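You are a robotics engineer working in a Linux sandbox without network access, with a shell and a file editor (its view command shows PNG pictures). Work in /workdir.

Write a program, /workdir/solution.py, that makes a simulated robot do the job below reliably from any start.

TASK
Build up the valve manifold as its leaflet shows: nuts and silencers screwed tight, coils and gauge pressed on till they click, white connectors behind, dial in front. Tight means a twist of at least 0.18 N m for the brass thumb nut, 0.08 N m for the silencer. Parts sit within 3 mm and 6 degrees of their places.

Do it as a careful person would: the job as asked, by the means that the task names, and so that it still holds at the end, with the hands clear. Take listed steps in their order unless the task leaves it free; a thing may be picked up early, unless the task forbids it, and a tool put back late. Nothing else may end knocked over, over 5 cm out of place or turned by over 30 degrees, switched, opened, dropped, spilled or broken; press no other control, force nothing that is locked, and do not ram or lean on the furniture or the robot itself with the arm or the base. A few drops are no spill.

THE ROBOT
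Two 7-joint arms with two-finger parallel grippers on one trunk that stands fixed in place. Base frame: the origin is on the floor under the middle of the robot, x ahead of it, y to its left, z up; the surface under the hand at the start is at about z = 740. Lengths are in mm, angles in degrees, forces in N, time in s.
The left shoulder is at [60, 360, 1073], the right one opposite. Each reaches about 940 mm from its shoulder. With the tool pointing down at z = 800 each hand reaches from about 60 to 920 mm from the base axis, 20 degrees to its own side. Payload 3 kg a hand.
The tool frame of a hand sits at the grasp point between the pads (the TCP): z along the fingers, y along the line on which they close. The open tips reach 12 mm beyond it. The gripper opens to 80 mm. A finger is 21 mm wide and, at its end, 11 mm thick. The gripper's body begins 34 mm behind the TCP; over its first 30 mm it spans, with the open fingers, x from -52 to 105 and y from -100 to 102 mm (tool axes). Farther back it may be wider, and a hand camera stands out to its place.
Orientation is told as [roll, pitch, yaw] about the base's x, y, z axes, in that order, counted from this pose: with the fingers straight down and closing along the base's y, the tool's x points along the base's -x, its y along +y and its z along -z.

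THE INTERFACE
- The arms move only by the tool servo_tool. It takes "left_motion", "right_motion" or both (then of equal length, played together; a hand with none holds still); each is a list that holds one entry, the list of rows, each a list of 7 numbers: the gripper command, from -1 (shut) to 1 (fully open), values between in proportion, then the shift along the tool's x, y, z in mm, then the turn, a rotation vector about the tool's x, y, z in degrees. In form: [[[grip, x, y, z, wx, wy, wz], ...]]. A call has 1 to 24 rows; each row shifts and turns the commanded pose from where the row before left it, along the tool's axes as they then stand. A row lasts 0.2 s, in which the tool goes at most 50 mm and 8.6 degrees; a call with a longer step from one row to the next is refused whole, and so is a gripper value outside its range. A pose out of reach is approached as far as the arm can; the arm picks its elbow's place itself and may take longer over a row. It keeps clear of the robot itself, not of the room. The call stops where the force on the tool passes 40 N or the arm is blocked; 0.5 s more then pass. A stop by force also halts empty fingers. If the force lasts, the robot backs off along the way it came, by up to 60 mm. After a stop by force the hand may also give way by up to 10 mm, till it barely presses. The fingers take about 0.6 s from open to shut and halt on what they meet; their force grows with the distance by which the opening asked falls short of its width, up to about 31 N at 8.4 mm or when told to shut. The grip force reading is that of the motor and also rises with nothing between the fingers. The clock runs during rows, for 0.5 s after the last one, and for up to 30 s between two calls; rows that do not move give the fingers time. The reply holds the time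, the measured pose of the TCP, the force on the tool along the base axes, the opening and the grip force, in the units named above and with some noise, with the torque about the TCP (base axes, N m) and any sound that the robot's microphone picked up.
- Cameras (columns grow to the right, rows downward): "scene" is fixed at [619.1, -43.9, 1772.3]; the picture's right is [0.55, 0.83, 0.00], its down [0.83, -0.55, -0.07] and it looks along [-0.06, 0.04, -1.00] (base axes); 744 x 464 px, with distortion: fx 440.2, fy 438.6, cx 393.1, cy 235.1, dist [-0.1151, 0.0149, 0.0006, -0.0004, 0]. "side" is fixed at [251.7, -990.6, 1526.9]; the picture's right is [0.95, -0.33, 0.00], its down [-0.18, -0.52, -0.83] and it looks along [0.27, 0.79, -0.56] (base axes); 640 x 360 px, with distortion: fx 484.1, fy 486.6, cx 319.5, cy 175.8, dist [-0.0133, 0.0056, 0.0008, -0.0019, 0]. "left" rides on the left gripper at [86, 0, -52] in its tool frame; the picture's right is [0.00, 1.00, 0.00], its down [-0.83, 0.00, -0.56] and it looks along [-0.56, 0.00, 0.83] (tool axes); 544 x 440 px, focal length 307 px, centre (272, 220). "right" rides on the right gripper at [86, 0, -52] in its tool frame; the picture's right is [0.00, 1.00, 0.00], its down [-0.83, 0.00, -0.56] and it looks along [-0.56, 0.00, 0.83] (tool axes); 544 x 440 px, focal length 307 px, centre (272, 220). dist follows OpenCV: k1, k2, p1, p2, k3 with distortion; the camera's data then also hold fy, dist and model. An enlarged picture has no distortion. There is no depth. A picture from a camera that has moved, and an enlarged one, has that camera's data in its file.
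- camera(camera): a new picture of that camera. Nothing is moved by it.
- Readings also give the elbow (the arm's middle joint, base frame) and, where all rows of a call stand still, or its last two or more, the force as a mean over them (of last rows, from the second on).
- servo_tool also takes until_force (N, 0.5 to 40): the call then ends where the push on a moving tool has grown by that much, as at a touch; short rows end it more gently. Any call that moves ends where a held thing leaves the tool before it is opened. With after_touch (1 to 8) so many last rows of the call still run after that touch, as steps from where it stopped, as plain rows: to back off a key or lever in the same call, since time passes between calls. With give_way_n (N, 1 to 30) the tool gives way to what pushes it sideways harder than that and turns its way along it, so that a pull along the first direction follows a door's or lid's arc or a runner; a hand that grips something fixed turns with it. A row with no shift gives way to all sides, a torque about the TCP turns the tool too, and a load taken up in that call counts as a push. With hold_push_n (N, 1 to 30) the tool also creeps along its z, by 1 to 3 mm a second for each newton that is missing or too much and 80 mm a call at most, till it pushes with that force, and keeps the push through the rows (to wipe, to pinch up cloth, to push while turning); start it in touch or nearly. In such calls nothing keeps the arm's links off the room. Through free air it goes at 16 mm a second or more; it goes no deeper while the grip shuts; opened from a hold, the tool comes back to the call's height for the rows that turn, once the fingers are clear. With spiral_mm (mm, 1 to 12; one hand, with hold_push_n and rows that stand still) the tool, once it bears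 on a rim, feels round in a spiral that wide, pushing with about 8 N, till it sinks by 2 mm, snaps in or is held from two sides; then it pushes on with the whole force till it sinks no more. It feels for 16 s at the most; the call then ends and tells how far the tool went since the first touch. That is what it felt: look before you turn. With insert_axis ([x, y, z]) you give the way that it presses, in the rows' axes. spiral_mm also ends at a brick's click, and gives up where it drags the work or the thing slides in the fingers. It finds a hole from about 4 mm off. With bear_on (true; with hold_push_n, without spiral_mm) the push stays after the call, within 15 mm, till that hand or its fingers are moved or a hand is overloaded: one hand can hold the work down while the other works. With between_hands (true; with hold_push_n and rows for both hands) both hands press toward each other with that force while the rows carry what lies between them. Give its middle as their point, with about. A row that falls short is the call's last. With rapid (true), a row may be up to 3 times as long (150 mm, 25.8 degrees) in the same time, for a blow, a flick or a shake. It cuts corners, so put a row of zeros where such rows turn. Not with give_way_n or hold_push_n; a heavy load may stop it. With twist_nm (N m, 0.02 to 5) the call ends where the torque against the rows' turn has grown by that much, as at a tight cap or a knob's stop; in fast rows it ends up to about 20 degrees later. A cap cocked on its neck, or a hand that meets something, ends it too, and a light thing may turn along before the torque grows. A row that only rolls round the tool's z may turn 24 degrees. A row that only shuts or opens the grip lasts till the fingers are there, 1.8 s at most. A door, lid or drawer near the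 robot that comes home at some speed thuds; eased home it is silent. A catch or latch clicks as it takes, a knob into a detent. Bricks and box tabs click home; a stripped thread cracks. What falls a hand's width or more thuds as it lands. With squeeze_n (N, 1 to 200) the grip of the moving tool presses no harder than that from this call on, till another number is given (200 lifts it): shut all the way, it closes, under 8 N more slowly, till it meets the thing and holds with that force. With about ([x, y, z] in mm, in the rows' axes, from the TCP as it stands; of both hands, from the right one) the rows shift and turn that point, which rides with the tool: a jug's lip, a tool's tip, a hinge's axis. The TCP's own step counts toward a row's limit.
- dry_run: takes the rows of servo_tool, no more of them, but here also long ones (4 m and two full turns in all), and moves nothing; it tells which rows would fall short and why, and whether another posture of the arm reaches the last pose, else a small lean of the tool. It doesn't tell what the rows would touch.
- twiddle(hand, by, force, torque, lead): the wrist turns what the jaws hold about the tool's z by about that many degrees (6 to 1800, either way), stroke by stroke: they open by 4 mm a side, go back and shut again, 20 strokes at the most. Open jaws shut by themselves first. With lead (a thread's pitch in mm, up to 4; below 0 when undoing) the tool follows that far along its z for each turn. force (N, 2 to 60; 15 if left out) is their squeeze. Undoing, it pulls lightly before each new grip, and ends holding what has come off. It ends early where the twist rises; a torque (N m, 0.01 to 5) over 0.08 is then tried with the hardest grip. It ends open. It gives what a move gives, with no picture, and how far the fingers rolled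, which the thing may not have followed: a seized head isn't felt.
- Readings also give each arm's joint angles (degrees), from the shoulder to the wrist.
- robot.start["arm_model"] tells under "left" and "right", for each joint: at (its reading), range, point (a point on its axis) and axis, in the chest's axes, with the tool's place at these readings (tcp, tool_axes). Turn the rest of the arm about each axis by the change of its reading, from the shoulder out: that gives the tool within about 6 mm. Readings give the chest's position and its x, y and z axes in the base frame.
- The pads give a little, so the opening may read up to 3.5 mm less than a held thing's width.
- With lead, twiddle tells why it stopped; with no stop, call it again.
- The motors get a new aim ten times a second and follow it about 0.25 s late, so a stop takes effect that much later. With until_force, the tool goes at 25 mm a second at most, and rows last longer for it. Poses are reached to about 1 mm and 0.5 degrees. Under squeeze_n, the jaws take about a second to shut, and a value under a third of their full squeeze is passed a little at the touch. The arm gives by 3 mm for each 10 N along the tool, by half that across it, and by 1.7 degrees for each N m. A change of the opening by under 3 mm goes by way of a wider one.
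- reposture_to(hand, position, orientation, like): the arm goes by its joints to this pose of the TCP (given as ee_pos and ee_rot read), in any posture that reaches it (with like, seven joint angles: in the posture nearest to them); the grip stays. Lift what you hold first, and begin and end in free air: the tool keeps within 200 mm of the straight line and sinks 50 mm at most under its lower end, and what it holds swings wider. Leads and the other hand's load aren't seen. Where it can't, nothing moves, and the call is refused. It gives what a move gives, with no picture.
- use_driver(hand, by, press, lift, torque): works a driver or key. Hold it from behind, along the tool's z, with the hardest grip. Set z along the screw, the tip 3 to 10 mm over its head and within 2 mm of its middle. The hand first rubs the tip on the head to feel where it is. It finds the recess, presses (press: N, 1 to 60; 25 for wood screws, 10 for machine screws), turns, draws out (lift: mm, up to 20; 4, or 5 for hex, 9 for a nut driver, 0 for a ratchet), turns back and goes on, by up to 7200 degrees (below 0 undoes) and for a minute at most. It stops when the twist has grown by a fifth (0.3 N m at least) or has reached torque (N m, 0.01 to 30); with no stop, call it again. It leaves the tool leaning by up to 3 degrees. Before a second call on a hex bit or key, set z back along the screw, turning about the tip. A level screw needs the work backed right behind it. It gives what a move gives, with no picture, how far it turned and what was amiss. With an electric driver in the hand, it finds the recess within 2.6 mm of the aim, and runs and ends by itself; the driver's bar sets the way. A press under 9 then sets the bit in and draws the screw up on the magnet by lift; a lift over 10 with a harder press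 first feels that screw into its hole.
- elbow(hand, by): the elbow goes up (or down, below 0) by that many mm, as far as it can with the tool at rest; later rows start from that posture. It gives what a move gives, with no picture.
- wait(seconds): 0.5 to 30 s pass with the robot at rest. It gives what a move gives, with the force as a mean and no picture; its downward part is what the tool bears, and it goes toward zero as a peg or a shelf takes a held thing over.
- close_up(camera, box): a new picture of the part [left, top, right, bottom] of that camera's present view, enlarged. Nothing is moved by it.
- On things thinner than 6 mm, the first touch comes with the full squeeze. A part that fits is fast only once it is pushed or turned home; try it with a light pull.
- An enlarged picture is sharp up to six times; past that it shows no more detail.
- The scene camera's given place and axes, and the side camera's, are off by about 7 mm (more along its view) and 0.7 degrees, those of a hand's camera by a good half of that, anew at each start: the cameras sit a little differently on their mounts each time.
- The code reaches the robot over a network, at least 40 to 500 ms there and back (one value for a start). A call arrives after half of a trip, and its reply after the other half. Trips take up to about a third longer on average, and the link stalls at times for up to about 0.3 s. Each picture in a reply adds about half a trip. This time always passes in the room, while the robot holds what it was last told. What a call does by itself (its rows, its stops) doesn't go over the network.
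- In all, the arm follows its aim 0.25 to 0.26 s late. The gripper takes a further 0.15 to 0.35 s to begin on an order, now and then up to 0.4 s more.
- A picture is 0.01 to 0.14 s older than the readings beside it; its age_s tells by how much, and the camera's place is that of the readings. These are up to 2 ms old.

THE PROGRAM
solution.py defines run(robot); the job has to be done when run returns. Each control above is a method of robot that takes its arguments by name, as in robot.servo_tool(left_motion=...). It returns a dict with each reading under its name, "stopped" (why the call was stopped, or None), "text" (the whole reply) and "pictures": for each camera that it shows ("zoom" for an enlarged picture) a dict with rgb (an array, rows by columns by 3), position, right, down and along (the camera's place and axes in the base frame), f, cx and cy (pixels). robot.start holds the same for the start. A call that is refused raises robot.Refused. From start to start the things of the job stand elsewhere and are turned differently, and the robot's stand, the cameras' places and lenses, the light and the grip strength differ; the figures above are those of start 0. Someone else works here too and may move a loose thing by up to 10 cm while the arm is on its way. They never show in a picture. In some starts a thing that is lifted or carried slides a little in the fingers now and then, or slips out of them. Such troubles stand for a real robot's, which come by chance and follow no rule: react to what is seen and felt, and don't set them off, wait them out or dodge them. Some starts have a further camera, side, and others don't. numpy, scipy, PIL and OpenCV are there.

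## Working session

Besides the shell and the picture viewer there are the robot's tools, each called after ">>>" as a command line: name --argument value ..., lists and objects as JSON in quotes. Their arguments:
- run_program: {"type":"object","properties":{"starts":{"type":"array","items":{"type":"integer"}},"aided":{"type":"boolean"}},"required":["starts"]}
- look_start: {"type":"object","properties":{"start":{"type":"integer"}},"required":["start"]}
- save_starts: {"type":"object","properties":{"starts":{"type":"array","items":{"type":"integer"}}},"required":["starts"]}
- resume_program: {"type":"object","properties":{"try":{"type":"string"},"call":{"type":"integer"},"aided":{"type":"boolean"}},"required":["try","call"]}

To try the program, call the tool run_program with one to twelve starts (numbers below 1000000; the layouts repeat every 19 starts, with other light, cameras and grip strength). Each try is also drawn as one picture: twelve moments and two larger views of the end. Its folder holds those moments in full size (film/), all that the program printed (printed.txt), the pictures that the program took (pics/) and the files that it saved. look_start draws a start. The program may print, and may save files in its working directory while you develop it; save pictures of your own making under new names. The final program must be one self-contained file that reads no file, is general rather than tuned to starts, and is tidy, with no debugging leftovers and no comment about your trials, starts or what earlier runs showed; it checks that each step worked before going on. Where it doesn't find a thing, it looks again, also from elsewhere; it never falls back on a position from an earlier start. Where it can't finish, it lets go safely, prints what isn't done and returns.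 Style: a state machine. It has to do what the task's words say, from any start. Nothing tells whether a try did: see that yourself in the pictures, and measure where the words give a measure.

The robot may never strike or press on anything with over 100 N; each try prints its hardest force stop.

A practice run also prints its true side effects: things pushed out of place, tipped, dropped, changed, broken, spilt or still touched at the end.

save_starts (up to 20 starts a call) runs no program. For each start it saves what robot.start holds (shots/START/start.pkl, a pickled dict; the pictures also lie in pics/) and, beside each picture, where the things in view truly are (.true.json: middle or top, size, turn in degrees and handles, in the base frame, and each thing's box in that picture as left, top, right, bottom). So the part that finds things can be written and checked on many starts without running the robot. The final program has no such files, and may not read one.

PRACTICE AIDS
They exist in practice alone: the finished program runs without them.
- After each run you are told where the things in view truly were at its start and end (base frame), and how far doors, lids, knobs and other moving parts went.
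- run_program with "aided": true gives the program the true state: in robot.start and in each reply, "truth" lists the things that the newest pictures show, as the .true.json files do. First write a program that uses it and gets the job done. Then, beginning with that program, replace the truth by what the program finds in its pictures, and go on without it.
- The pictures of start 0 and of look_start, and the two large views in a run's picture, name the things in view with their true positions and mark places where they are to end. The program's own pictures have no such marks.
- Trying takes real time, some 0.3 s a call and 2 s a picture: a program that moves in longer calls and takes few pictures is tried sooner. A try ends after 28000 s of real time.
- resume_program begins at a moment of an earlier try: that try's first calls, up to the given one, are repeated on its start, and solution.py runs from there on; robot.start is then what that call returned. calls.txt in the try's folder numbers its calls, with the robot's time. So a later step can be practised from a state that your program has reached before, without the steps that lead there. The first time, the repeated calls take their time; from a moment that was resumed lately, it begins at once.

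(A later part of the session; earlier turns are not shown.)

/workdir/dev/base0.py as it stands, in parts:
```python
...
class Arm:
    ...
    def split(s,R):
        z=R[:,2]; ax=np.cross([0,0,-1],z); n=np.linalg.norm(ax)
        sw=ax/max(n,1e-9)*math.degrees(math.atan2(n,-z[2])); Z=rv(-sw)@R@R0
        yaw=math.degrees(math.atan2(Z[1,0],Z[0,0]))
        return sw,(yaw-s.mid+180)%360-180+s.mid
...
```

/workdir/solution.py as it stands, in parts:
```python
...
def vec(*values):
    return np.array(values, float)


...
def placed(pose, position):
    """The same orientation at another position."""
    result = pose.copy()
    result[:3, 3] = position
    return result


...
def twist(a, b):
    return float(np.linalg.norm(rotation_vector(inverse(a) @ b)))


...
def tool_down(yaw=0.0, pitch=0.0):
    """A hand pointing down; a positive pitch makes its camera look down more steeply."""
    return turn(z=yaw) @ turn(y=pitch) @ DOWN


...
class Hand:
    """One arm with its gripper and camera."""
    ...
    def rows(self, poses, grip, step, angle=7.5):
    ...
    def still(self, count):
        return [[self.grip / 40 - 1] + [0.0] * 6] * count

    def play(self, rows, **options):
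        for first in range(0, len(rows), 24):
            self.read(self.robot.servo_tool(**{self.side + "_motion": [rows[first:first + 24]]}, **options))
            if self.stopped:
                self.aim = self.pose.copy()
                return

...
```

>>> run_program --starts '[1,3,4,5,7,10,11,14,15]' --aided true

```text
start 1: the program ran to its end; ended at 109 s after 75 calls; force stops 0; side effects: none; picture: runs/008_start1/film.png
truly, at the start (base frame, mm): valve gasket middle [536.0, 88.0, 741.0], turned -37.0 degrees; valve gasket middle [715.0, 249.0, 741.0], turned 101.0 degrees; valve gasket middle [687.0, 160.0, 741.0], turned 45.0 degrees; valve gasket middle [703.0, -68.0, 749.0], turned -128.0 degrees; blue valve middle [786.0, -262.0, 761.0], turned -99.0 degrees; yellow valve middle [775.0, -210.0, 761.0], turned -86.0 degrees; red valve middle [775.0, -165.0, 761.0], turned -92.0 degrees; blanking block middle [541.0, -85.0, 752.0], turned -147.0 degrees; clamp bar middle [699.0, 17.0, 744.0], turned -92.0 degrees; solenoid coil middle [703.0, -146.0, 752.0], turned -85.0 degrees; solenoid coil middle [674.0, -199.0, 752.0], turned -96.0 degrees; solenoid coil middle [656.0, -260.0, 752.0], turned -77.0 degrees; brass thumb nut middle [570.0, 200.0, 747.0], turned 63.0 degrees; silencer middle [780.0, -45.0, 773.0], turned 0.0 degrees; brass thumb nut middle [605.0, -264.0, 747.0], turned -15.0 degrees; silencer middle [776.0, -134.0, 758.0], turned 67.0 degrees
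truly, at the end (base frame, mm): valve gasket middle [536.0, 88.0, 741.0], turned -37.0 degrees; valve gasket middle [715.0, 249.0, 741.0], turned 101.0 degrees; valve gasket middle [687.0, 160.0, 741.0], turned 45.0 degrees; valve gasket middle [703.0, -68.0, 749.0], turned -128.0 degrees; blue valve middle [786.0, -262.0, 761.0], turned -99.0 degrees; yellow valve middle [775.0, -210.0, 761.0], turned -86.0 degrees; red valve middle [775.0, -165.0, 761.0], turned -92.0 degrees; blanking block middle [541.0, -85.0, 752.0], turned -147.0 degrees; clamp bar middle [699.0, 17.0, 744.0], turned -92.0 degrees; solenoid coil middle [703.0, -146.0, 752.0], turned -85.0 degrees; solenoid coil middle [674.0, -199.0, 752.0], turned -96.0 degrees; solenoid coil middle [656.0, -260.0, 752.0], turned -77.0 degrees; brass thumb nut middle [570.0, 200.0, 747.0], turned 63.0 degrees; silencer middle [780.0, -45.0, 773.0], turned 0.0 degrees; brass thumb nut middle [605.0, -264.0, 747.0], turned -15.0 degrees; silencer middle [776.0, -134.0, 758.0], turned 67.0 degrees
[609.79   2.06 772.63] -0.03 0.09 [609.76   2.06 772.17] 0.05 0.11 real 134.1823606491089

start 3: the program crashed; ended at 35 s after 22 calls; force stops 0; side effects: none; picture: runs/008_start3/film.png
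truly, at the start (base frame, mm): valve gasket middle [721.0, 205.0, 748.0], turned 20.0 degrees; valve gasket middle [711.0, 49.0, 741.0], turned -38.0 degrees; valve gasket middle [543.0, -124.0, 741.0], turned 7.0 degrees; valve gasket middle [666.0, 80.0, 744.0], turned -151.0 degrees; blue valve middle [782.0, -268.0, 761.0], turned -61.0 degrees; yellow valve middle [785.0, -208.0, 761.0], turned -103.0 degrees; red valve middle [785.0, -156.0, 761.0], turned -90.0 degrees; blanking block middle [707.0, -32.0, 752.0], turned 20.0 degrees; clamp bar middle [709.0, 209.0, 744.0], turned 89.0 degrees; solenoid coil middle [671.0, -122.0, 752.0], turned 89.0 degrees; solenoid coil middle [714.0, -169.0, 752.0], turned -120.0 degrees; solenoid coil middle [691.0, -263.0, 752.0], turned -104.0 degrees; brass thumb nut middle [554.0, 82.0, 747.0], turned -23.0 degrees; silencer middle [780.0, -45.0, 773.0], turned 0.0 degrees; brass thumb nut middle [611.0, -264.0, 747.0], turned 28.0 degrees; silencer middle [780.0, -97.0, 773.0], turned 0.0 degrees
truly, at the end (base frame, mm): valve gasket middle [721.0, 205.0, 748.0], turned 20.0 degrees; valve gasket middle [711.0, 49.0, 741.0], turned -38.0 degrees; valve gasket middle [543.0, -124.0, 741.0], turned 7.0 degrees; valve gasket middle [666.0, 80.0, 744.0], turned -151.0 degrees; blue valve middle [782.0, -268.0, 761.0], turned -61.0 degrees; yellow valve middle [785.0, -208.0, 761.0], turned -103.0 degrees; red valve middle [785.0, -156.0, 761.0], turned -90.0 degrees; blanking block middle [707.0, -32.0, 752.0], turned 20.0 degrees; clamp bar middle [709.0, 209.0, 744.0], turned 89.0 degrees; solenoid coil middle [671.0, -122.0, 752.0], turned 89.0 degrees; solenoid coil middle [714.0, -169.0, 752.0], turned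 -120.0 degrees; solenoid coil middle [691.0, -263.0, 752.0], turned -104.0 degrees; brass thumb nut middle [554.0, 82.0, 747.0], turned -23.0 degrees; silencer middle [780.0, -45.0, 773.0], turned 0.0 degrees; brass thumb nut middle [611.0, -264.0, 747.0], turned 28.0 degrees; silencer middle [780.0, -97.0, 773.0], turned 0.0 degrees
[609.95   1.93 771.5 ] -0.06 0.1 the right hand did not get to [710. -78. 990.]: None []
Traceback (most recent call last):
  File "solution.py", line 391, in run
    h.move(p); close.append((h.side,h.look(c,200 if t['name']=='clamp bar' else 110)))
    ~~~~~~^^^
  File "solution.py", line 330, in move
    raise Trouble(f"the {self.side} hand did not get to {goal[:3, 3].round()}: {self.stopped}")
<run_path>.Trouble: the right hand did not get to [ 782. -268.  860.]: None

start 4: the program crashed; ended at 56 s after 32 calls; force stops 0; side effects: none; picture: runs/008_start4/film.png
truly, at the start (base frame, mm): valve gasket middle [727.0, 92.0, 748.0], turned 104.0 degrees; valve gasket middle [746.0, 164.0, 743.0], turned 179.0 degrees; valve gasket middle [685.0, 267.0, 741.0], turned -134.0 degrees; valve gasket middle [759.0, 74.0, 750.0], turned -60.0 degrees; blue valve middle [769.0, -259.0, 761.0], turned -52.0 degrees; yellow valve middle [758.0, -207.0, 761.0], turned -89.0 degrees; red valve middle [699.0, -67.0, 761.0], turned -82.0 degrees; blanking block middle [561.0, -104.0, 752.0], turned 177.0 degrees; clamp bar middle [702.0, 105.0, 744.0], turned -92.0 degrees; solenoid coil middle [687.0, -120.0, 752.0], turned -140.0 degrees; solenoid coil middle [665.0, -170.0, 752.0], turned -92.0 degrees; solenoid coil middle [708.0, -270.0, 752.0], turned -93.0 degrees; brass thumb nut middle [552.0, 146.0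, 747.0], turned 76.0 degrees; silencer middle [781.0, -53.0, 773.0], turned -2.0 degrees; brass thumb nut middle [630.0, -260.0, 747.0], turned -10.0 degrees; silencer middle [780.0, -105.0, 773.0], turned -2.0 degrees
truly, at the end (base frame, mm): valve gasket middle [727.0, 92.0, 748.0], turned 104.0 degrees; valve gasket middle [746.0, 164.0, 743.0], turned 179.0 degrees; valve gasket middle [685.0, 267.0, 741.0], turned -134.0 degrees; valve gasket middle [759.0, 74.0, 750.0], turned -60.0 degrees; blue valve middle [769.0, -259.0, 761.0], turned -52.0 degrees; yellow valve middle [758.0, -207.0, 761.0], turned -89.0 degrees; red valve middle [699.0, -67.0, 761.0], turned -82.0 degrees; blanking block middle [561.0, -104.0, 752.0], turned 177.0 degrees; clamp bar middle [702.0, 105.0, 744.0], turned -92.0 degrees; solenoid coil middle [687.0, -120.0, 752.0], turned -140.0 degrees; solenoid coil middle [665.0, -170.0, 752.0], turned -92.0 degrees; solenoid coil middle [708.0, -270.0, 752.0], turned -93.0 degrees; brass thumb nut middle [552.0, 146.0, 747.0], turned 76.0 degrees; silencer middle [781.0, -53.0, 773.0], turned -2.0 degrees; brass thumb nut middle [630.0, -260.0, 747.0], turned -10.0 degrees; silencer middle [780.0, -105.0, 773.0], turned -2.0 degrees
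the right hand did not get to [602. -74. 879.]: None []
the right hand did not get to [602.  86. 879.]: None []
[610.02   1.97 771.69] -0.02 0.09 the right hand did not get to [ 610. -238.  990.]: None []
Traceback (most recent call last):
  File "solution.py", line 391, in run
    h.move(p); close.append((h.side,h.look(c,200 if t['name']=='clamp bar' else 110)))
    ~~~~~~^^^
  File "solution.py", line 330, in move
    raise Trouble(f"the {self.side} hand did not get to {goal[:3, 3].round()}: {self.stopped}")
<run_path>.Trouble: the right hand did not get to [ 687. -120.  860.]: None

start 5: the program ran to its end; ended at 98 s after 75 calls; force stops 0; side effects: none; picture: runs/008_start5/film.png
truly, at the start (base frame, mm): valve gasket middle [702.0, 48.0, 749.0], turned 83.0 degrees; valve gasket middle [630.0, 180.0, 741.0], turned -10.0 degrees; valve gasket middle [818.0, 33.0, 744.0], turned -171.0 degrees; valve gasket middle [719.0, 91.0, 745.0], turned -29.0 degrees; blue valve middle [802.0, -375.0, 761.0], turned -87.0 degrees; yellow valve middle [675.0, -185.0, 761.0], turned -91.0 degrees; red valve middle [779.0, -281.0, 761.0], turned 60.0 degrees; blanking block middle [683.0, -118.0, 752.0], turned 109.0 degrees; clamp bar middle [689.0, 84.0, 744.0], turned 96.0 degrees; solenoid coil middle [686.0, -249.0, 752.0], turned -82.0 degrees; solenoid coil middle [714.0, -294.0, 752.0], turned 106.0 degrees; solenoid coil middle [600.0, -326.0, 752.0], turned -69.0 degrees; brass thumb nut middle [627.0, 116.0, 747.0], turned 28.0 degrees; silencer middle [780.0, -145.0, 773.0], turned 0.0 degrees; brass thumb nut middle [651.0, -318.0, 748.0], turned 79.0 degrees; silencer middle [820.0, -232.0, 751.0], turned 163.0 degrees
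truly, at the end (base frame, mm): valve gasket middle [702.0, 48.0, 749.0], turned 83.0 degrees; valve gasket middle [630.0, 180.0, 741.0], turned -10.0 degrees; valve gasket middle [818.0, 33.0, 744.0], turned -171.0 degrees; valve gasket middle [719.0, 91.0, 745.0], turned -29.0 degrees; blue valve middle [802.0, -375.0, 761.0], turned -87.0 degrees; yellow valve middle [675.0, -185.0, 761.0], turned -91.0 degrees; red valve middle [779.0, -281.0, 761.0], turned 60.0 degrees; blanking block middle [683.0, -118.0, 752.0], turned 109.0 degrees; clamp bar middle [689.0, 84.0, 744.0], turned 96.0 degrees; solenoid coil middle [686.0, -249.0, 752.0], turned -82.0 degrees; solenoid coil middle [714.0, -294.0, 752.0], turned 106.0 degrees; solenoid coil middle [600.0, -326.0, 752.0], turned -69.0 degrees; brass thumb nut middle [627.0, 116.0, 747.0], turned 28.0 degrees; silencer middle [780.0, -145.0, 773.0], turned 0.0 degrees; brass thumb nut middle [651.0, -318.0, 748.0], turned 79.0 degrees; silencer middle [820.0, -232.0, 751.0], turned 163.0 degrees
[610.01 -98.05 772.96] -0.13 0.08 [610.04 -98.15 772.53] -0.1 0.12 real 125.54387164115906

start 7: the program ran to its end; ended at 108 s after 75 calls; force stops 0; side effects: none; picture: runs/008_start7/film.png
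truly, at the start (base frame, mm): valve gasket middle [731.0, -37.0, 744.0], turned 36.0 degrees; valve gasket middle [696.0, -142.0, 746.0], turned -124.0 degrees; valve gasket middle [698.0, 36.0, 746.0], turned -52.0 degrees; valve gasket middle [679.0, 132.0, 741.0], turned -97.0 degrees; blue valve middle [770.0, -370.0, 761.0], turned -46.0 degrees; yellow valve middle [765.0, -305.0, 761.0], turned -88.0 degrees; red valve middle [764.0, -260.0, 761.0], turned -85.0 degrees; blanking block middle [542.0, -181.0, 752.0], turned -52.0 degrees; clamp bar middle [666.0, -34.0, 744.0], turned -89.0 degrees; solenoid coil middle [688.0, -216.0, 752.0], turned -119.0 degrees; solenoid coil middle [698.0, -305.0, 752.0], turned -80.0 degrees; solenoid coil middle [687.0, -361.0, 752.0], turned -65.0 degrees; brass thumb nut middle [591.0, 78.0, 748.0], turned -54.0 degrees; silencer middle [780.0, -145.0, 773.0], turned 0.0 degrees; brass thumb nut middle [609.0, -373.0, 747.0], turned -18.0 degrees; silencer middle [780.0, -197.0, 773.0], turned 0.0 degrees
truly, at the end (base frame, mm): valve gasket middle [731.0, -37.0, 744.0], turned 36.0 degrees; valve gasket middle [696.0, -142.0, 746.0], turned -124.0 degrees; valve gasket middle [698.0, 36.0, 746.0], turned -52.0 degrees; valve gasket middle [679.0, 132.0, 741.0], turned -97.0 degrees; blue valve middle [770.0, -370.0, 761.0], turned -46.0 degrees; yellow valve middle [765.0, -305.0, 761.0], turned -88.0 degrees; red valve middle [764.0, -260.0, 761.0], turned -85.0 degrees; blanking block middle [542.0, -181.0, 752.0], turned -52.0 degrees; clamp bar middle [666.0, -34.0, 744.0], turned -89.0 degrees; solenoid coil middle [688.0, -216.0, 752.0], turned -119.0 degrees; solenoid coil middle [698.0, -305.0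, 752.0], turned -80.0 degrees; solenoid coil middle [687.0, -361.0, 752.0], turned -65.0 degrees; brass thumb nut middle [591.0, 78.0, 748.0], turned -54.0 degrees; silencer middle [780.0, -145.0, 773.0], turned 0.0 degrees; brass thumb nut middle [609.0, -373.0, 747.0], turned -18.0 degrees; silencer middle [780.0, -197.0, 773.0], turned 0.0 degrees
[610.16 -97.98 771.74] -0.03 0.07 [610.01 -97.93 772.23] -0.04 0.1 the left hand did not get to [710. -18. 990.]: None []
real 131.84825348854065

start 10: the program crashed; ended at 32 s after 22 calls; force stops 0; side effects: none; picture: runs/008_start10/film.png
truly, at the start (base frame, mm): valve gasket middle [682.0, 236.0, 749.0], turned 91.0 degrees; valve gasket middle [684.0, 301.0, 749.0], turned -39.0 degrees; valve gasket middle [790.0, 204.0, 750.0], turned 59.0 degrees; valve gasket middle [714.0, 69.0, 741.0], turned -17.0 degrees; blue valve middle [793.0, -220.0, 761.0], turned -90.0 degrees; yellow valve middle [766.0, -146.0, 761.0], turned -89.0 degrees; red valve middle [795.0, -106.0, 761.0], turned -91.0 degrees; blanking block middle [565.0, 287.0, 752.0], turned 156.0 degrees; clamp bar middle [677.0, 238.0, 744.0], turned 93.0 degrees; solenoid coil middle [684.0, -95.0, 752.0], turned -69.0 degrees; solenoid coil middle [695.0, -143.0, 752.0], turned -82.0 degrees; solenoid coil middle [708.0, -197.0, 752.0], turned 135.0 degrees; brass thumb nut middle [617.0, 269.0, 747.0], turned -2.0 degrees; silencer middle [788.0, 8.0, 773.0], turned 3.0 degrees; brass thumb nut middle [646.0, -219.0, 747.0], turned 18.0 degrees; silencer middle [791.0, -44.0, 773.0], turned 3.0 degrees
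truly, at the end (base frame, mm): valve gasket middle [682.0, 236.0, 749.0], turned 91.0 degrees; valve gasket middle [684.0, 301.0, 749.0], turned -39.0 degrees; valve gasket middle [790.0, 204.0, 750.0], turned 59.0 degrees; valve gasket middle [714.0, 69.0, 741.0], turned -17.0 degrees; blue valve middle [793.0, -220.0, 761.0], turned -90.0 degrees; yellow valve middle [766.0, -146.0, 761.0], turned -89.0 degrees; red valve middle [795.0, -106.0, 761.0], turned -91.0 degrees; blanking block middle [565.0, 287.0, 752.0], turned 156.0 degrees; clamp bar middle [677.0, 238.0, 744.0], turned 93.0 degrees; solenoid coil middle [684.0, -95.0, 752.0], turned -69.0 degrees; solenoid coil middle [695.0, -143.0, 752.0], turned -82.0 degrees; solenoid coil middle [708.0, -197.0, 752.0], turned 135.0 degrees; brass thumb nut middle [617.0, 269.0, 747.0], turned -2.0 degrees; silencer middle [788.0, 8.0, 773.0], turned 3.0 degrees; brass thumb nut middle [646.0, -219.0, 747.0], turned 18.0 degrees; silencer middle [791.0, -44.0, 773.0], turned 3.0 degrees
[610.01  52.04 772.29] 0.1 0.07 the right hand did not get to [710. -28. 990.]: None []
Traceback (most recent call last):
  File "solution.py", line 391, in run
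    h.move(p); close.append((h.side,h.look(c,200 if t['name']=='clamp bar' else 110)))
    ~~~~~~^^^
  File "solution.py", line 330, in move
    raise Trouble(f"the {self.side} hand did not get to {goal[:3, 3].round()}: {self.stopped}")
<run_path>.Trouble: the right hand did not get to [ 793. -220.  860.]: None

start 11: the program ran to its end; ended at 95 s after 75 calls; force stops 0; side effects: none; picture: runs/008_start11/film.png
truly, at the start (base frame, mm): valve gasket middle [607.0, 339.0, 741.0], turned 154.0 degrees; valve gasket middle [740.0, 176.0, 749.0], turned 84.0 degrees; valve gasket middle [760.0, 151.0, 748.0], turned 103.0 degrees; valve gasket middle [680.0, 316.0, 741.0], turned 136.0 degrees; blue valve middle [840.0, -203.0, 761.0], turned -79.0 degrees; yellow valve middle [817.0, -141.0, 761.0], turned -91.0 degrees; red valve middle [733.0, -53.0, 761.0], turned -98.0 degrees; blanking block middle [754.0, 7.0, 752.0], turned 22.0 degrees; clamp bar middle [746.0, 160.0, 744.0], turned -90.0 degrees; solenoid coil middle [771.0, -97.0, 752.0], turned -88.0 degrees; solenoid coil middle [846.0, -97.0, 752.0], turned -73.0 degrees; solenoid coil middle [718.0, -117.0, 752.0], turned -104.0 degrees; brass thumb nut middle [696.0, 231.0, 747.0], turned 18.0 degrees; silencer middle [843.0, 30.0, 773.0], turned 1.0 degrees; brass thumb nut middle [618.0, -188.0, 747.0], turned 13.0 degrees; silencer middle [844.0, -22.0, 773.0], turned 1.0 degrees
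truly, at the end (base frame, mm): valve gasket middle [607.0, 339.0, 741.0], turned 154.0 degrees; valve gasket middle [740.0, 176.0, 749.0], turned 84.0 degrees; valve gasket middle [760.0, 151.0, 748.0], turned 103.0 degrees; valve gasket middle [680.0, 316.0, 741.0], turned 136.0 degrees; blue valve middle [840.0, -203.0, 761.0], turned -79.0 degrees; yellow valve middle [817.0, -141.0, 761.0], turned -91.0 degrees; red valve middle [733.0, -53.0, 761.0], turned -98.0 degrees; blanking block middle [754.0, 7.0, 752.0], turned 22.0 degrees; clamp bar middle [746.0, 160.0, 744.0], turned -90.0 degrees; solenoid coil middle [771.0, -97.0, 752.0], turned -88.0 degrees; solenoid coil middle [846.0, -97.0, 752.0], turned -73.0 degrees; solenoid coil middle [718.0, -117.0, 752.0], turned -104.0 degrees; brass thumb nut middle [696.0, 231.0, 747.0], turned 18.0 degrees; silencer middle [843.0, 30.0, 773.0], turned 1.0 degrees; brass thumb nut middle [618.0, -188.0, 747.0], turned 13.0 degrees; silencer middle [844.0, -22.0, 773.0], turned 1.0 degrees
noreach right 0 8
[659.93  51.88 772.02] 0.08 0.06 [659.96  51.9  772.24] -0.04 0.09 real 125.48777198791504

start 14: the program ran to its end; ended at 119 s after 75 calls; force stops 0; side effects: none; picture: runs/008_start14/film.png
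truly, at the start (base frame, mm): valve gasket middle [849.0, 61.0, 752.0], turned 123.0 degrees; valve gasket middle [708.0, 93.0, 741.0], turned -1.0 degrees; valve gasket middle [653.0, 217.0, 741.0], turned -170.0 degrees; valve gasket middle [606.0, 156.0, 741.0], turned -92.0 degrees; blue valve middle [823.0, -320.0, 761.0], turned -99.0 degrees; yellow valve middle [813.0, -260.0, 761.0], turned -84.0 degrees; red valve middle [839.0, -193.0, 761.0], turned -88.0 degrees; blanking block middle [707.0, 211.0, 752.0], turned -17.0 degrees; clamp bar middle [595.0, 161.0, 746.0], turned 96.0 degrees; solenoid coil middle [745.0, -153.0, 752.0], turned -4.0 degrees; solenoid coil middle [725.0, -236.0, 752.0], turned -58.0 degrees; solenoid coil middle [753.0, -283.0, 752.0], turned -92.0 degrees; brass thumb nut middle [744.0, 110.0, 747.0], turned -19.0 degrees; silencer middle [830.0, -95.0, 773.0], turned 0.0 degrees; brass thumb nut middle [649.0, -266.0, 748.0], turned -169.0 degrees; silencer middle [830.0, -147.0, 773.0], turned 0.0 degrees
truly, at the end (base frame, mm): valve gasket middle [849.0, 61.0, 752.0], turned 123.0 degrees; valve gasket middle [708.0, 93.0, 741.0], turned -1.0 degrees; valve gasket middle [653.0, 217.0, 741.0], turned -170.0 degrees; valve gasket middle [606.0, 156.0, 741.0], turned -92.0 degrees; blue valve middle [823.0, -320.0, 761.0], turned -99.0 degrees; yellow valve middle [813.0, -260.0, 761.0], turned -84.0 degrees; red valve middle [839.0, -193.0, 761.0], turned -88.0 degrees; blanking block middle [707.0, 211.0, 752.0], turned -17.0 degrees; clamp bar middle [595.0, 161.0, 746.0], turned 96.0 degrees; solenoid coil middle [745.0, -153.0, 752.0], turned -4.0 degrees; solenoid coil middle [725.0, -236.0, 752.0], turned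 -58.0 degrees; solenoid coil middle [753.0, -283.0, 752.0], turned -92.0 degrees; brass thumb nut middle [744.0, 110.0, 747.0], turned -19.0 degrees; silencer middle [830.0, -95.0, 773.0], turned 0.0 degrees; brass thumb nut middle [649.0, -266.0, 748.0], turned -169.0 degrees; silencer middle [830.0, -147.0, 773.0], turned 0.0 degrees
[659.98 -48.08 772.07] 0.03 0.08 [659.93 -48.06 772.51] -0.08 0.11 real 139.88446831703186

start 15: the program crashed; ended at 3 s after 1 calls; force stops 0; side effects: none; picture: runs/008_start15/film.png
truly, at the start (base frame, mm): valve gasket middle [797.0, 106.0, 749.0], turned 5.0 degrees; valve gasket middle [613.0, 79.0, 741.0], turned 89.0 degrees; valve gasket middle [772.0, 159.0, 741.0], turned 48.0 degrees; valve gasket middle [677.0, 178.0, 741.0], turned -26.0 degrees; blue valve middle [842.0, -364.0, 761.0], turned -97.0 degrees; yellow valve middle [826.0, -312.0, 761.0], turned -105.0 degrees; red valve middle [731.0, -143.0, 761.0], turned -96.0 degrees; blanking block middle [591.0, -52.0, 752.0], turned 40.0 degrees; clamp bar middle [747.0, -7.0, 744.0], turned -84.0 degrees; solenoid coil middle [744.0, -231.0, 752.0], turned 140.0 degrees; solenoid coil middle [688.0, -334.0, 752.0], turned -72.0 degrees; solenoid coil middle [688.0, -388.0, 752.0], turned -87.0 degrees; brass thumb nut middle [611.0, 146.0, 747.0], turned -7.0 degrees; silencer middle [829.0, -143.0, 773.0], turned 1.0 degrees; brass thumb nut middle [621.0, -367.0, 747.0], turned 130.0 degrees; silencer middle [830.0, -195.0, 773.0], turned 1.0 degrees
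truly, at the end (base frame, mm): valve gasket middle [797.0, 106.0, 749.0], turned 5.0 degrees; valve gasket middle [613.0, 79.0, 741.0], turned 89.0 degrees; valve gasket middle [772.0, 159.0, 741.0], turned 48.0 degrees; valve gasket middle [677.0, 178.0, 741.0], turned -26.0 degrees; blue valve middle [842.0, -364.0, 761.0], turned -97.0 degrees; yellow valve middle [826.0, -312.0, 761.0], turned -105.0 degrees; red valve middle [731.0, -143.0, 761.0], turned -96.0 degrees; blanking block middle [591.0, -52.0, 752.0], turned 40.0 degrees; clamp bar middle [747.0, -7.0, 744.0], turned -84.0 degrees; solenoid coil middle [744.0, -231.0, 752.0], turned 140.0 degrees; solenoid coil middle [688.0, -334.0, 752.0], turned -72.0 degrees; solenoid coil middle [688.0, -388.0, 752.0], turned -87.0 degrees; brass thumb nut middle [611.0, 146.0, 747.0], turned -7.0 degrees; silencer middle [829.0, -143.0, 773.0], turned 1.0 degrees; brass thumb nut middle [621.0, -367.0, 747.0], turned 130.0 degrees; silencer middle [830.0, -195.0, 773.0], turned 1.0 degrees
Traceback (most recent call last):
  File "solution.py", line 359, in run
    hands[1].move(park(hands[1]))
    ~~~~~~~~~~~~~^^^^^^^^^^^^^^^^
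  File "solution.py", line 330, in move
    raise Trouble(f"the {self.side} hand did not get to {goal[:3, 3].round()}: {self.stopped}")
<run_path>.Trouble: the left hand did not get to [ 430.  400. 1020.]: None
```

```bash
cd /workdir/dev; cat > e6.py <<'E'
np.set_printoptions(precision=1,suppress=True,linewidth=200)
LOG=open('log.txt','w')
def run(robot):
    hands=[Hand(robot,s) for s in ('right','left')]
    def mv(h,p,step=40):
        a=h.aim.copy(); rows=h.rows([p],h.grip,step); h.play(rows); h.aim=p
        out=[]
        for i in range(4):
            out.append(f'{(h.pose-p)[:3,3]} {twist(h.pose,p):.1f}')
            if i<3: h.play(h.still(2))
        print(h.side,p[:3,3],len(rows),out,[l for l in h.text.split('\n') if 'joint a' in l and h.side in l][0][-45:],file=LOG,flush=True)
    mv(hands[1],placed(tool_down(),vec(430,400,1020)))
    h=hands[0]
    mv(h,placed(tool_down(0,12),vec(540,-60,1000)))
    for p,y,pt in (((602,-74,879),0,8),((602,86,879),0,8),((610,0,880),90,12),((610,0,880),150,0),((610,-78,990),0,10),((710,-78,990),0,0),((720,-238,990),0,0),((610,-238,990),0,10),((782,-268,860),0,0),((687,-120,860),0,0)):
        mv(h,placed(tool_down(y,pt),vec(*p)))
E
cat ../src/{10_base,20_consts,30_view,35_calib,60_hand}.py e6.py > ../solution.py
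```

```text
(no output)
```

>>> run_program --starts '[3,15]'

```text
start 3: the program ran to its end; ended at 65 s after 48 calls; force stops 0; side effects: none; picture: runs/009_start3/film.png
truly, at the start (base frame, mm): valve gasket middle [721.0, 205.0, 748.0], turned 20.0 degrees; valve gasket middle [711.0, 49.0, 741.0], turned -38.0 degrees; valve gasket middle [543.0, -124.0, 741.0], turned 7.0 degrees; valve gasket middle [666.0, 80.0, 744.0], turned -151.0 degrees; blue valve middle [782.0, -268.0, 761.0], turned -61.0 degrees; yellow valve middle [785.0, -208.0, 761.0], turned -103.0 degrees; red valve middle [785.0, -156.0, 761.0], turned -90.0 degrees; blanking block middle [707.0, -32.0, 752.0], turned 20.0 degrees; clamp bar middle [709.0, 209.0, 744.0], turned 89.0 degrees; solenoid coil middle [671.0, -122.0, 752.0], turned 89.0 degrees; solenoid coil middle [714.0, -169.0, 752.0], turned -120.0 degrees; solenoid coil middle [691.0, -263.0, 752.0], turned -104.0 degrees; brass thumb nut middle [554.0, 82.0, 747.0], turned -23.0 degrees; silencer middle [780.0, -45.0, 773.0], turned 0.0 degrees; brass thumb nut middle [611.0, -264.0, 747.0], turned 28.0 degrees; silencer middle [780.0, -97.0, 773.0], turned 0.0 degrees
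truly, at the end (base frame, mm): valve gasket middle [721.0, 205.0, 748.0], turned 20.0 degrees; valve gasket middle [711.0, 49.0, 741.0], turned -38.0 degrees; valve gasket middle [543.0, -124.0, 741.0], turned 7.0 degrees; valve gasket middle [666.0, 80.0, 744.0], turned -151.0 degrees; blue valve middle [782.0, -268.0, 761.0], turned -61.0 degrees; yellow valve middle [785.0, -208.0, 761.0], turned -103.0 degrees; red valve middle [785.0, -156.0, 761.0], turned -90.0 degrees; blanking block middle [707.0, -32.0, 752.0], turned 20.0 degrees; clamp bar middle [709.0, 209.0, 744.0], turned 89.0 degrees; solenoid coil middle [671.0, -122.0, 752.0], turned 89.0 degrees; solenoid coil middle [714.0, -169.0, 752.0], turned -120.0 degrees; solenoid coil middle [691.0, -263.0, 752.0], turned -104.0 degrees; brass thumb nut middle [554.0, 82.0, 747.0], turned -23.0 degrees; silencer middle [780.0, -45.0, 773.0], turned 0.0 degrees; brass thumb nut middle [611.0, -264.0, 747.0], turned 28.0 degrees; silencer middle [780.0, -97.0, 773.0], turned 0.0 degrees

start 15: the program ran to its end; ended at 61 s after 48 calls; force stops 0; side effects: none; picture: runs/009_start15/film.png
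truly, at the start (base frame, mm): valve gasket middle [797.0, 106.0, 749.0], turned 5.0 degrees; valve gasket middle [613.0, 79.0, 741.0], turned 89.0 degrees; valve gasket middle [772.0, 159.0, 741.0], turned 48.0 degrees; valve gasket middle [677.0, 178.0, 741.0], turned -26.0 degrees; blue valve middle [842.0, -364.0, 761.0], turned -97.0 degrees; yellow valve middle [826.0, -312.0, 761.0], turned -105.0 degrees; red valve middle [731.0, -143.0, 761.0], turned -96.0 degrees; blanking block middle [591.0, -52.0, 752.0], turned 40.0 degrees; clamp bar middle [747.0, -7.0, 744.0], turned -84.0 degrees; solenoid coil middle [744.0, -231.0, 752.0], turned 140.0 degrees; solenoid coil middle [688.0, -334.0, 752.0], turned -72.0 degrees; solenoid coil middle [688.0, -388.0, 752.0], turned -87.0 degrees; brass thumb nut middle [611.0, 146.0, 747.0], turned -7.0 degrees; silencer middle [829.0, -143.0, 773.0], turned 1.0 degrees; brass thumb nut middle [621.0, -367.0, 747.0], turned 130.0 degrees; silencer middle [830.0, -195.0, 773.0], turned 1.0 degrees
truly, at the end (base frame, mm): valve gasket middle [797.0, 106.0, 749.0], turned 5.0 degrees; valve gasket middle [613.0, 79.0, 741.0], turned 89.0 degrees; valve gasket middle [772.0, 159.0, 741.0], turned 48.0 degrees; valve gasket middle [677.0, 178.0, 741.0], turned -26.0 degrees; blue valve middle [842.0, -364.0, 761.0], turned -97.0 degrees; yellow valve middle [826.0, -312.0, 761.0], turned -105.0 degrees; red valve middle [731.0, -143.0, 761.0], turned -96.0 degrees; blanking block middle [591.0, -52.0, 752.0], turned 40.0 degrees; clamp bar middle [747.0, -7.0, 744.0], turned -84.0 degrees; solenoid coil middle [744.0, -231.0, 752.0], turned 140.0 degrees; solenoid coil middle [688.0, -334.0, 752.0], turned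 -72.0 degrees; solenoid coil middle [688.0, -388.0, 752.0], turned -87.0 degrees; brass thumb nut middle [611.0, 146.0, 747.0], turned -7.0 degrees; silencer middle [829.0, -143.0, 773.0], turned 1.0 degrees; brass thumb nut middle [621.0, -367.0, 747.0], turned 130.0 degrees; silencer middle [830.0, -195.0, 773.0], turned 1.0 degrees
```

```bash
cd /workdir; cat runs/009_*/log.txt
```

```text
left [ 430.  400. 1020.] 8 ['[-1.2 -1.6  5. ] 0.2', '[-1.2 -1.7  5.1] 0.0', '[-1.2 -1.8  5.1] 0.0', '[-1.2 -1.8  5.1] 0.0']  [4.6, -28.6, -10.4, 154.0, -6.1, 54.4, -1.0]
right [ 540.  -60. 1000.] 5 ['[-1.   0.5 -0.1] 0.3', '[-1.1  0.1  0.2] 0.3', '[-1.1  0.1  0.2] 0.3', '[-1.1  0.1  0.2] 0.3'] s: [19.1, 12.9, 11.9, 111.1, 3.7, 66.4, 29.0]
right [602. -74. 879.] 4 ['[-2.   0.4 -1. ] 0.1', '[-2.   0.5 -0.2] 0.1', '[-2.   0.5 -0.2] 0.1', '[-2.   0.5 -0.2] 0.1'] s: [18.8, 28.6, 9.0, 107.5, -1.1, 51.3, 27.8]
right [602.  86. 879.] 4 ['[-2.3  2.4  1.2] 0.3', '[-2.3  2.3  1.2] 0.2', '[-2.3  2.2  1.1] 0.1', '[-2.3  2.2  1.1] 0.2'] s: [30.4, 43.3, 10.7, 82.4, -2.9, 61.0, 40.2]
right [610.   0. 880.] 14 ['[ 0.1 -0.   0.6] 0.4', '[0.  0.3 0.7] 0.2', '[0.  0.3 0.7] 0.2', '[0.  0.3 0.7] 0.2']  [19.3, 37.2, 19.2, 94.4, -24.8, 59.9, -40.1]
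right [610.   0. 880.] 10 ['[ 0.  -0.3  0.7] 0.3', '[ 0.1 -0.3  0.6] 0.3', '[ 0.1 -0.3  0.6] 0.3', '[ 0.1 -0.3  0.6] 0.3'] [3.4, 37.2, 33.5, 101.7, -26.1, 48.8, -100.9]
right [610. -78. 990.] 22 ['[-1.5 -1.2  0.1] 0.4', '[-1.4 -1.3  0.1] 0.3', '[-1.4 -1.3  0.1] 0.3', '[-1.4 -1.3  0.1] 0.3'] : [14.5, 21.7, 12.8, 100.1, -0.2, 67.8, 27.2]
right [710. -78. 990.] 3 ['[-2.5 -2.5  1. ] 0.2', '[-2.6 -2.1  1.1] 0.2', '[-2.7 -2.1  1.1] 0.2', '[-2.6 -2.1  1.1] 0.2'] es: [15.5, 32.3, 9.9, 84.9, -5.9, 63.3, 26.8]
right [ 720. -238.  990.] 5 ['[0.9 1.5 0.4] 0.2', '[1.4 0.7 0.6] 0.2', '[1.4 0.7 0.7] 0.2', '[1.4 0.7 0.6] 0.2'] les: [4.6, 26.0, 6.9, 94.7, -3.5, 59.4, 12.8]
right [ 610. -238.  990.] 3 ['[-0.5 -0.5  1.4] 0.5', '[-0.6 -0.2  1.8] 0.3', '[-0.6 -0.2  1.8] 0.3', '[-0.6 -0.2  1.8] 0.3'] les: [4.0, 12.6, 8.3, 112.5, 0.4, 64.6, 12.2]
right [ 782. -268.  860.] 6 ['[-0.2 -1.9  0.5] 0.3', '[-0.6 -2.1 -0.3] 0.1', '[-0.6 -2.1 -0.3] 0.1', '[-0.6 -2.1 -0.3] 0.1'] gles: [3.5, 45.9, 4.6, 81.4, -4.2, 52.9, 9.5]
right [ 687. -120.  860.] 5 ['[ 0.2 -1.1 -0.1] 0.1', '[ 0.2 -1.2 -0.1] 0.1', '[ 0.2 -1.2 -0.1] 0.1', '[ 0.2 -1.2 -0.1] 0.1'] es: [13.7, 36.5, 8.1, 98.6, -6.7, 45.5, 25.0]
left [ 430.  400. 1020.] 4 ['[-0.8 -1.5 -0.1] 0.1', '[-0.8 -1.6  0. ] 0.0', '[-0.8 -1.6  0. ] 0.0', '[-0.8 -1.6  0. ] 0.0']  [-1.6, -27.7, -4.4, 154.5, -2.6, 53.2, -3.9]
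right [ 540.  -60. 1000.] 4 ['[0.1 1.4 1. ] 0.2', '[0.2 1.2 1. ] 0.1', '[0.1 1.2 0.9] 0.1', '[0.2 1.2 1. ] 0.1'] s: [20.3, 13.2, 10.7, 110.4, 4.0, 67.0, 29.1]
right [602. -74. 879.] 4 ['[0.8 0.1 0. ] 0.2', '[0.7 0.1 0.4] 0.2', '[0.7 0.1 0.4] 0.2', '[0.7 0.1 0.4] 0.2'] s: [19.7, 28.8, 7.9, 106.9, -0.4, 51.6, 27.1]
right [602.  86. 879.] 4 ['[0.1 0.6 1.1] 0.3', '[0.1 0.9 1.1] 0.2', '[0.1 0.8 1.2] 0.2', '[0.1 0.8 1.2] 0.2'] es: [30.9, 43.4, 9.8, 82.1, -2.1, 61.2, 39.5]
right [610.   0. 880.] 14 ['[0.2 0.3 0.3] 0.4', '[ 0.9 -0.1  0.5] 0.2', '[ 0.9 -0.1  0.5] 0.2', '[ 0.9 -0.   0.5] 0.2']  [20.1, 37.2, 18.2, 94.2, -24.2, 59.8, -40.4]
right [610.   0. 880.] 10 ['[0.1 0.2 0.5] 0.4', '[0.2 0.1 0.5] 0.2', '[0.2 0.1 0.5] 0.2', '[0.2 0.1 0.5] 0.2'] [4.5, 37.2, 32.6, 101.2, -25.6, 49.3, -101.2]
right [610. -78. 990.] 22 ['[ 0.3 -0.3  0.5] 0.1', '[ 0.3 -0.4  0.5] 0.3', '[ 0.4 -0.4  0.5] 0.3', '[ 0.4 -0.4  0.5] 0.3'] s: [15.4, 21.9, 12.0, 99.8, -0.2, 67.7, 26.7]
right [710. -78. 990.] 3 ['[-1.5  2.1  2.3] 0.2', '[-0.7  1.8  1.4] 0.2', '[-0.7  1.9  1.5] 0.2', '[-0.7  1.9  1.5] 0.2'] es: [16.3, 32.9, 9.3, 83.7, -5.4, 63.8, 26.5]
right [ 720. -238.  990.] 5 ['[-0.4  1.7  0.8] 0.4', '[-0.4  1.3  0.8] 0.2', '[-0.4  1.4  0.8] 0.2', '[-0.4  1.3  0.8] 0.2'] les: [5.1, 25.7, 6.3, 95.1, -2.9, 59.4, 12.3]
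right [ 610. -238.  990.] 3 ['[ 1.2 -0.7  0.2] 0.3', '[ 1.4 -0.6  0.5] 0.2', '[ 1.3 -0.6  0.5] 0.2', '[ 1.3 -0.6  0.5] 0.2'] les: [4.7, 13.0, 7.6, 112.3, 0.5, 64.4, 11.9]
right [ 782. -268.  860.] 6 ['[ 0.4 -0.8  0.2] 0.3', '[ 0.4 -1.   0.1] 0.1', '[ 0.4 -1.   0. ] 0.1', '[ 0.4 -1.   0. ] 0.1'] gles: [4.0, 46.1, 4.2, 81.1, -3.8, 53.0, 9.1]
right [ 687. -120.  860.] 5 ['[ 0.1 -0.1  1.2] 0.2', '[0.1 0.9 1.4] 0.1', '[0.1 0.9 1.4] 0.1', '[0.1 0.9 1.4] 0.1'] es: [15.7, 36.3, 6.0, 98.6, -5.0, 45.5, 24.1]
```

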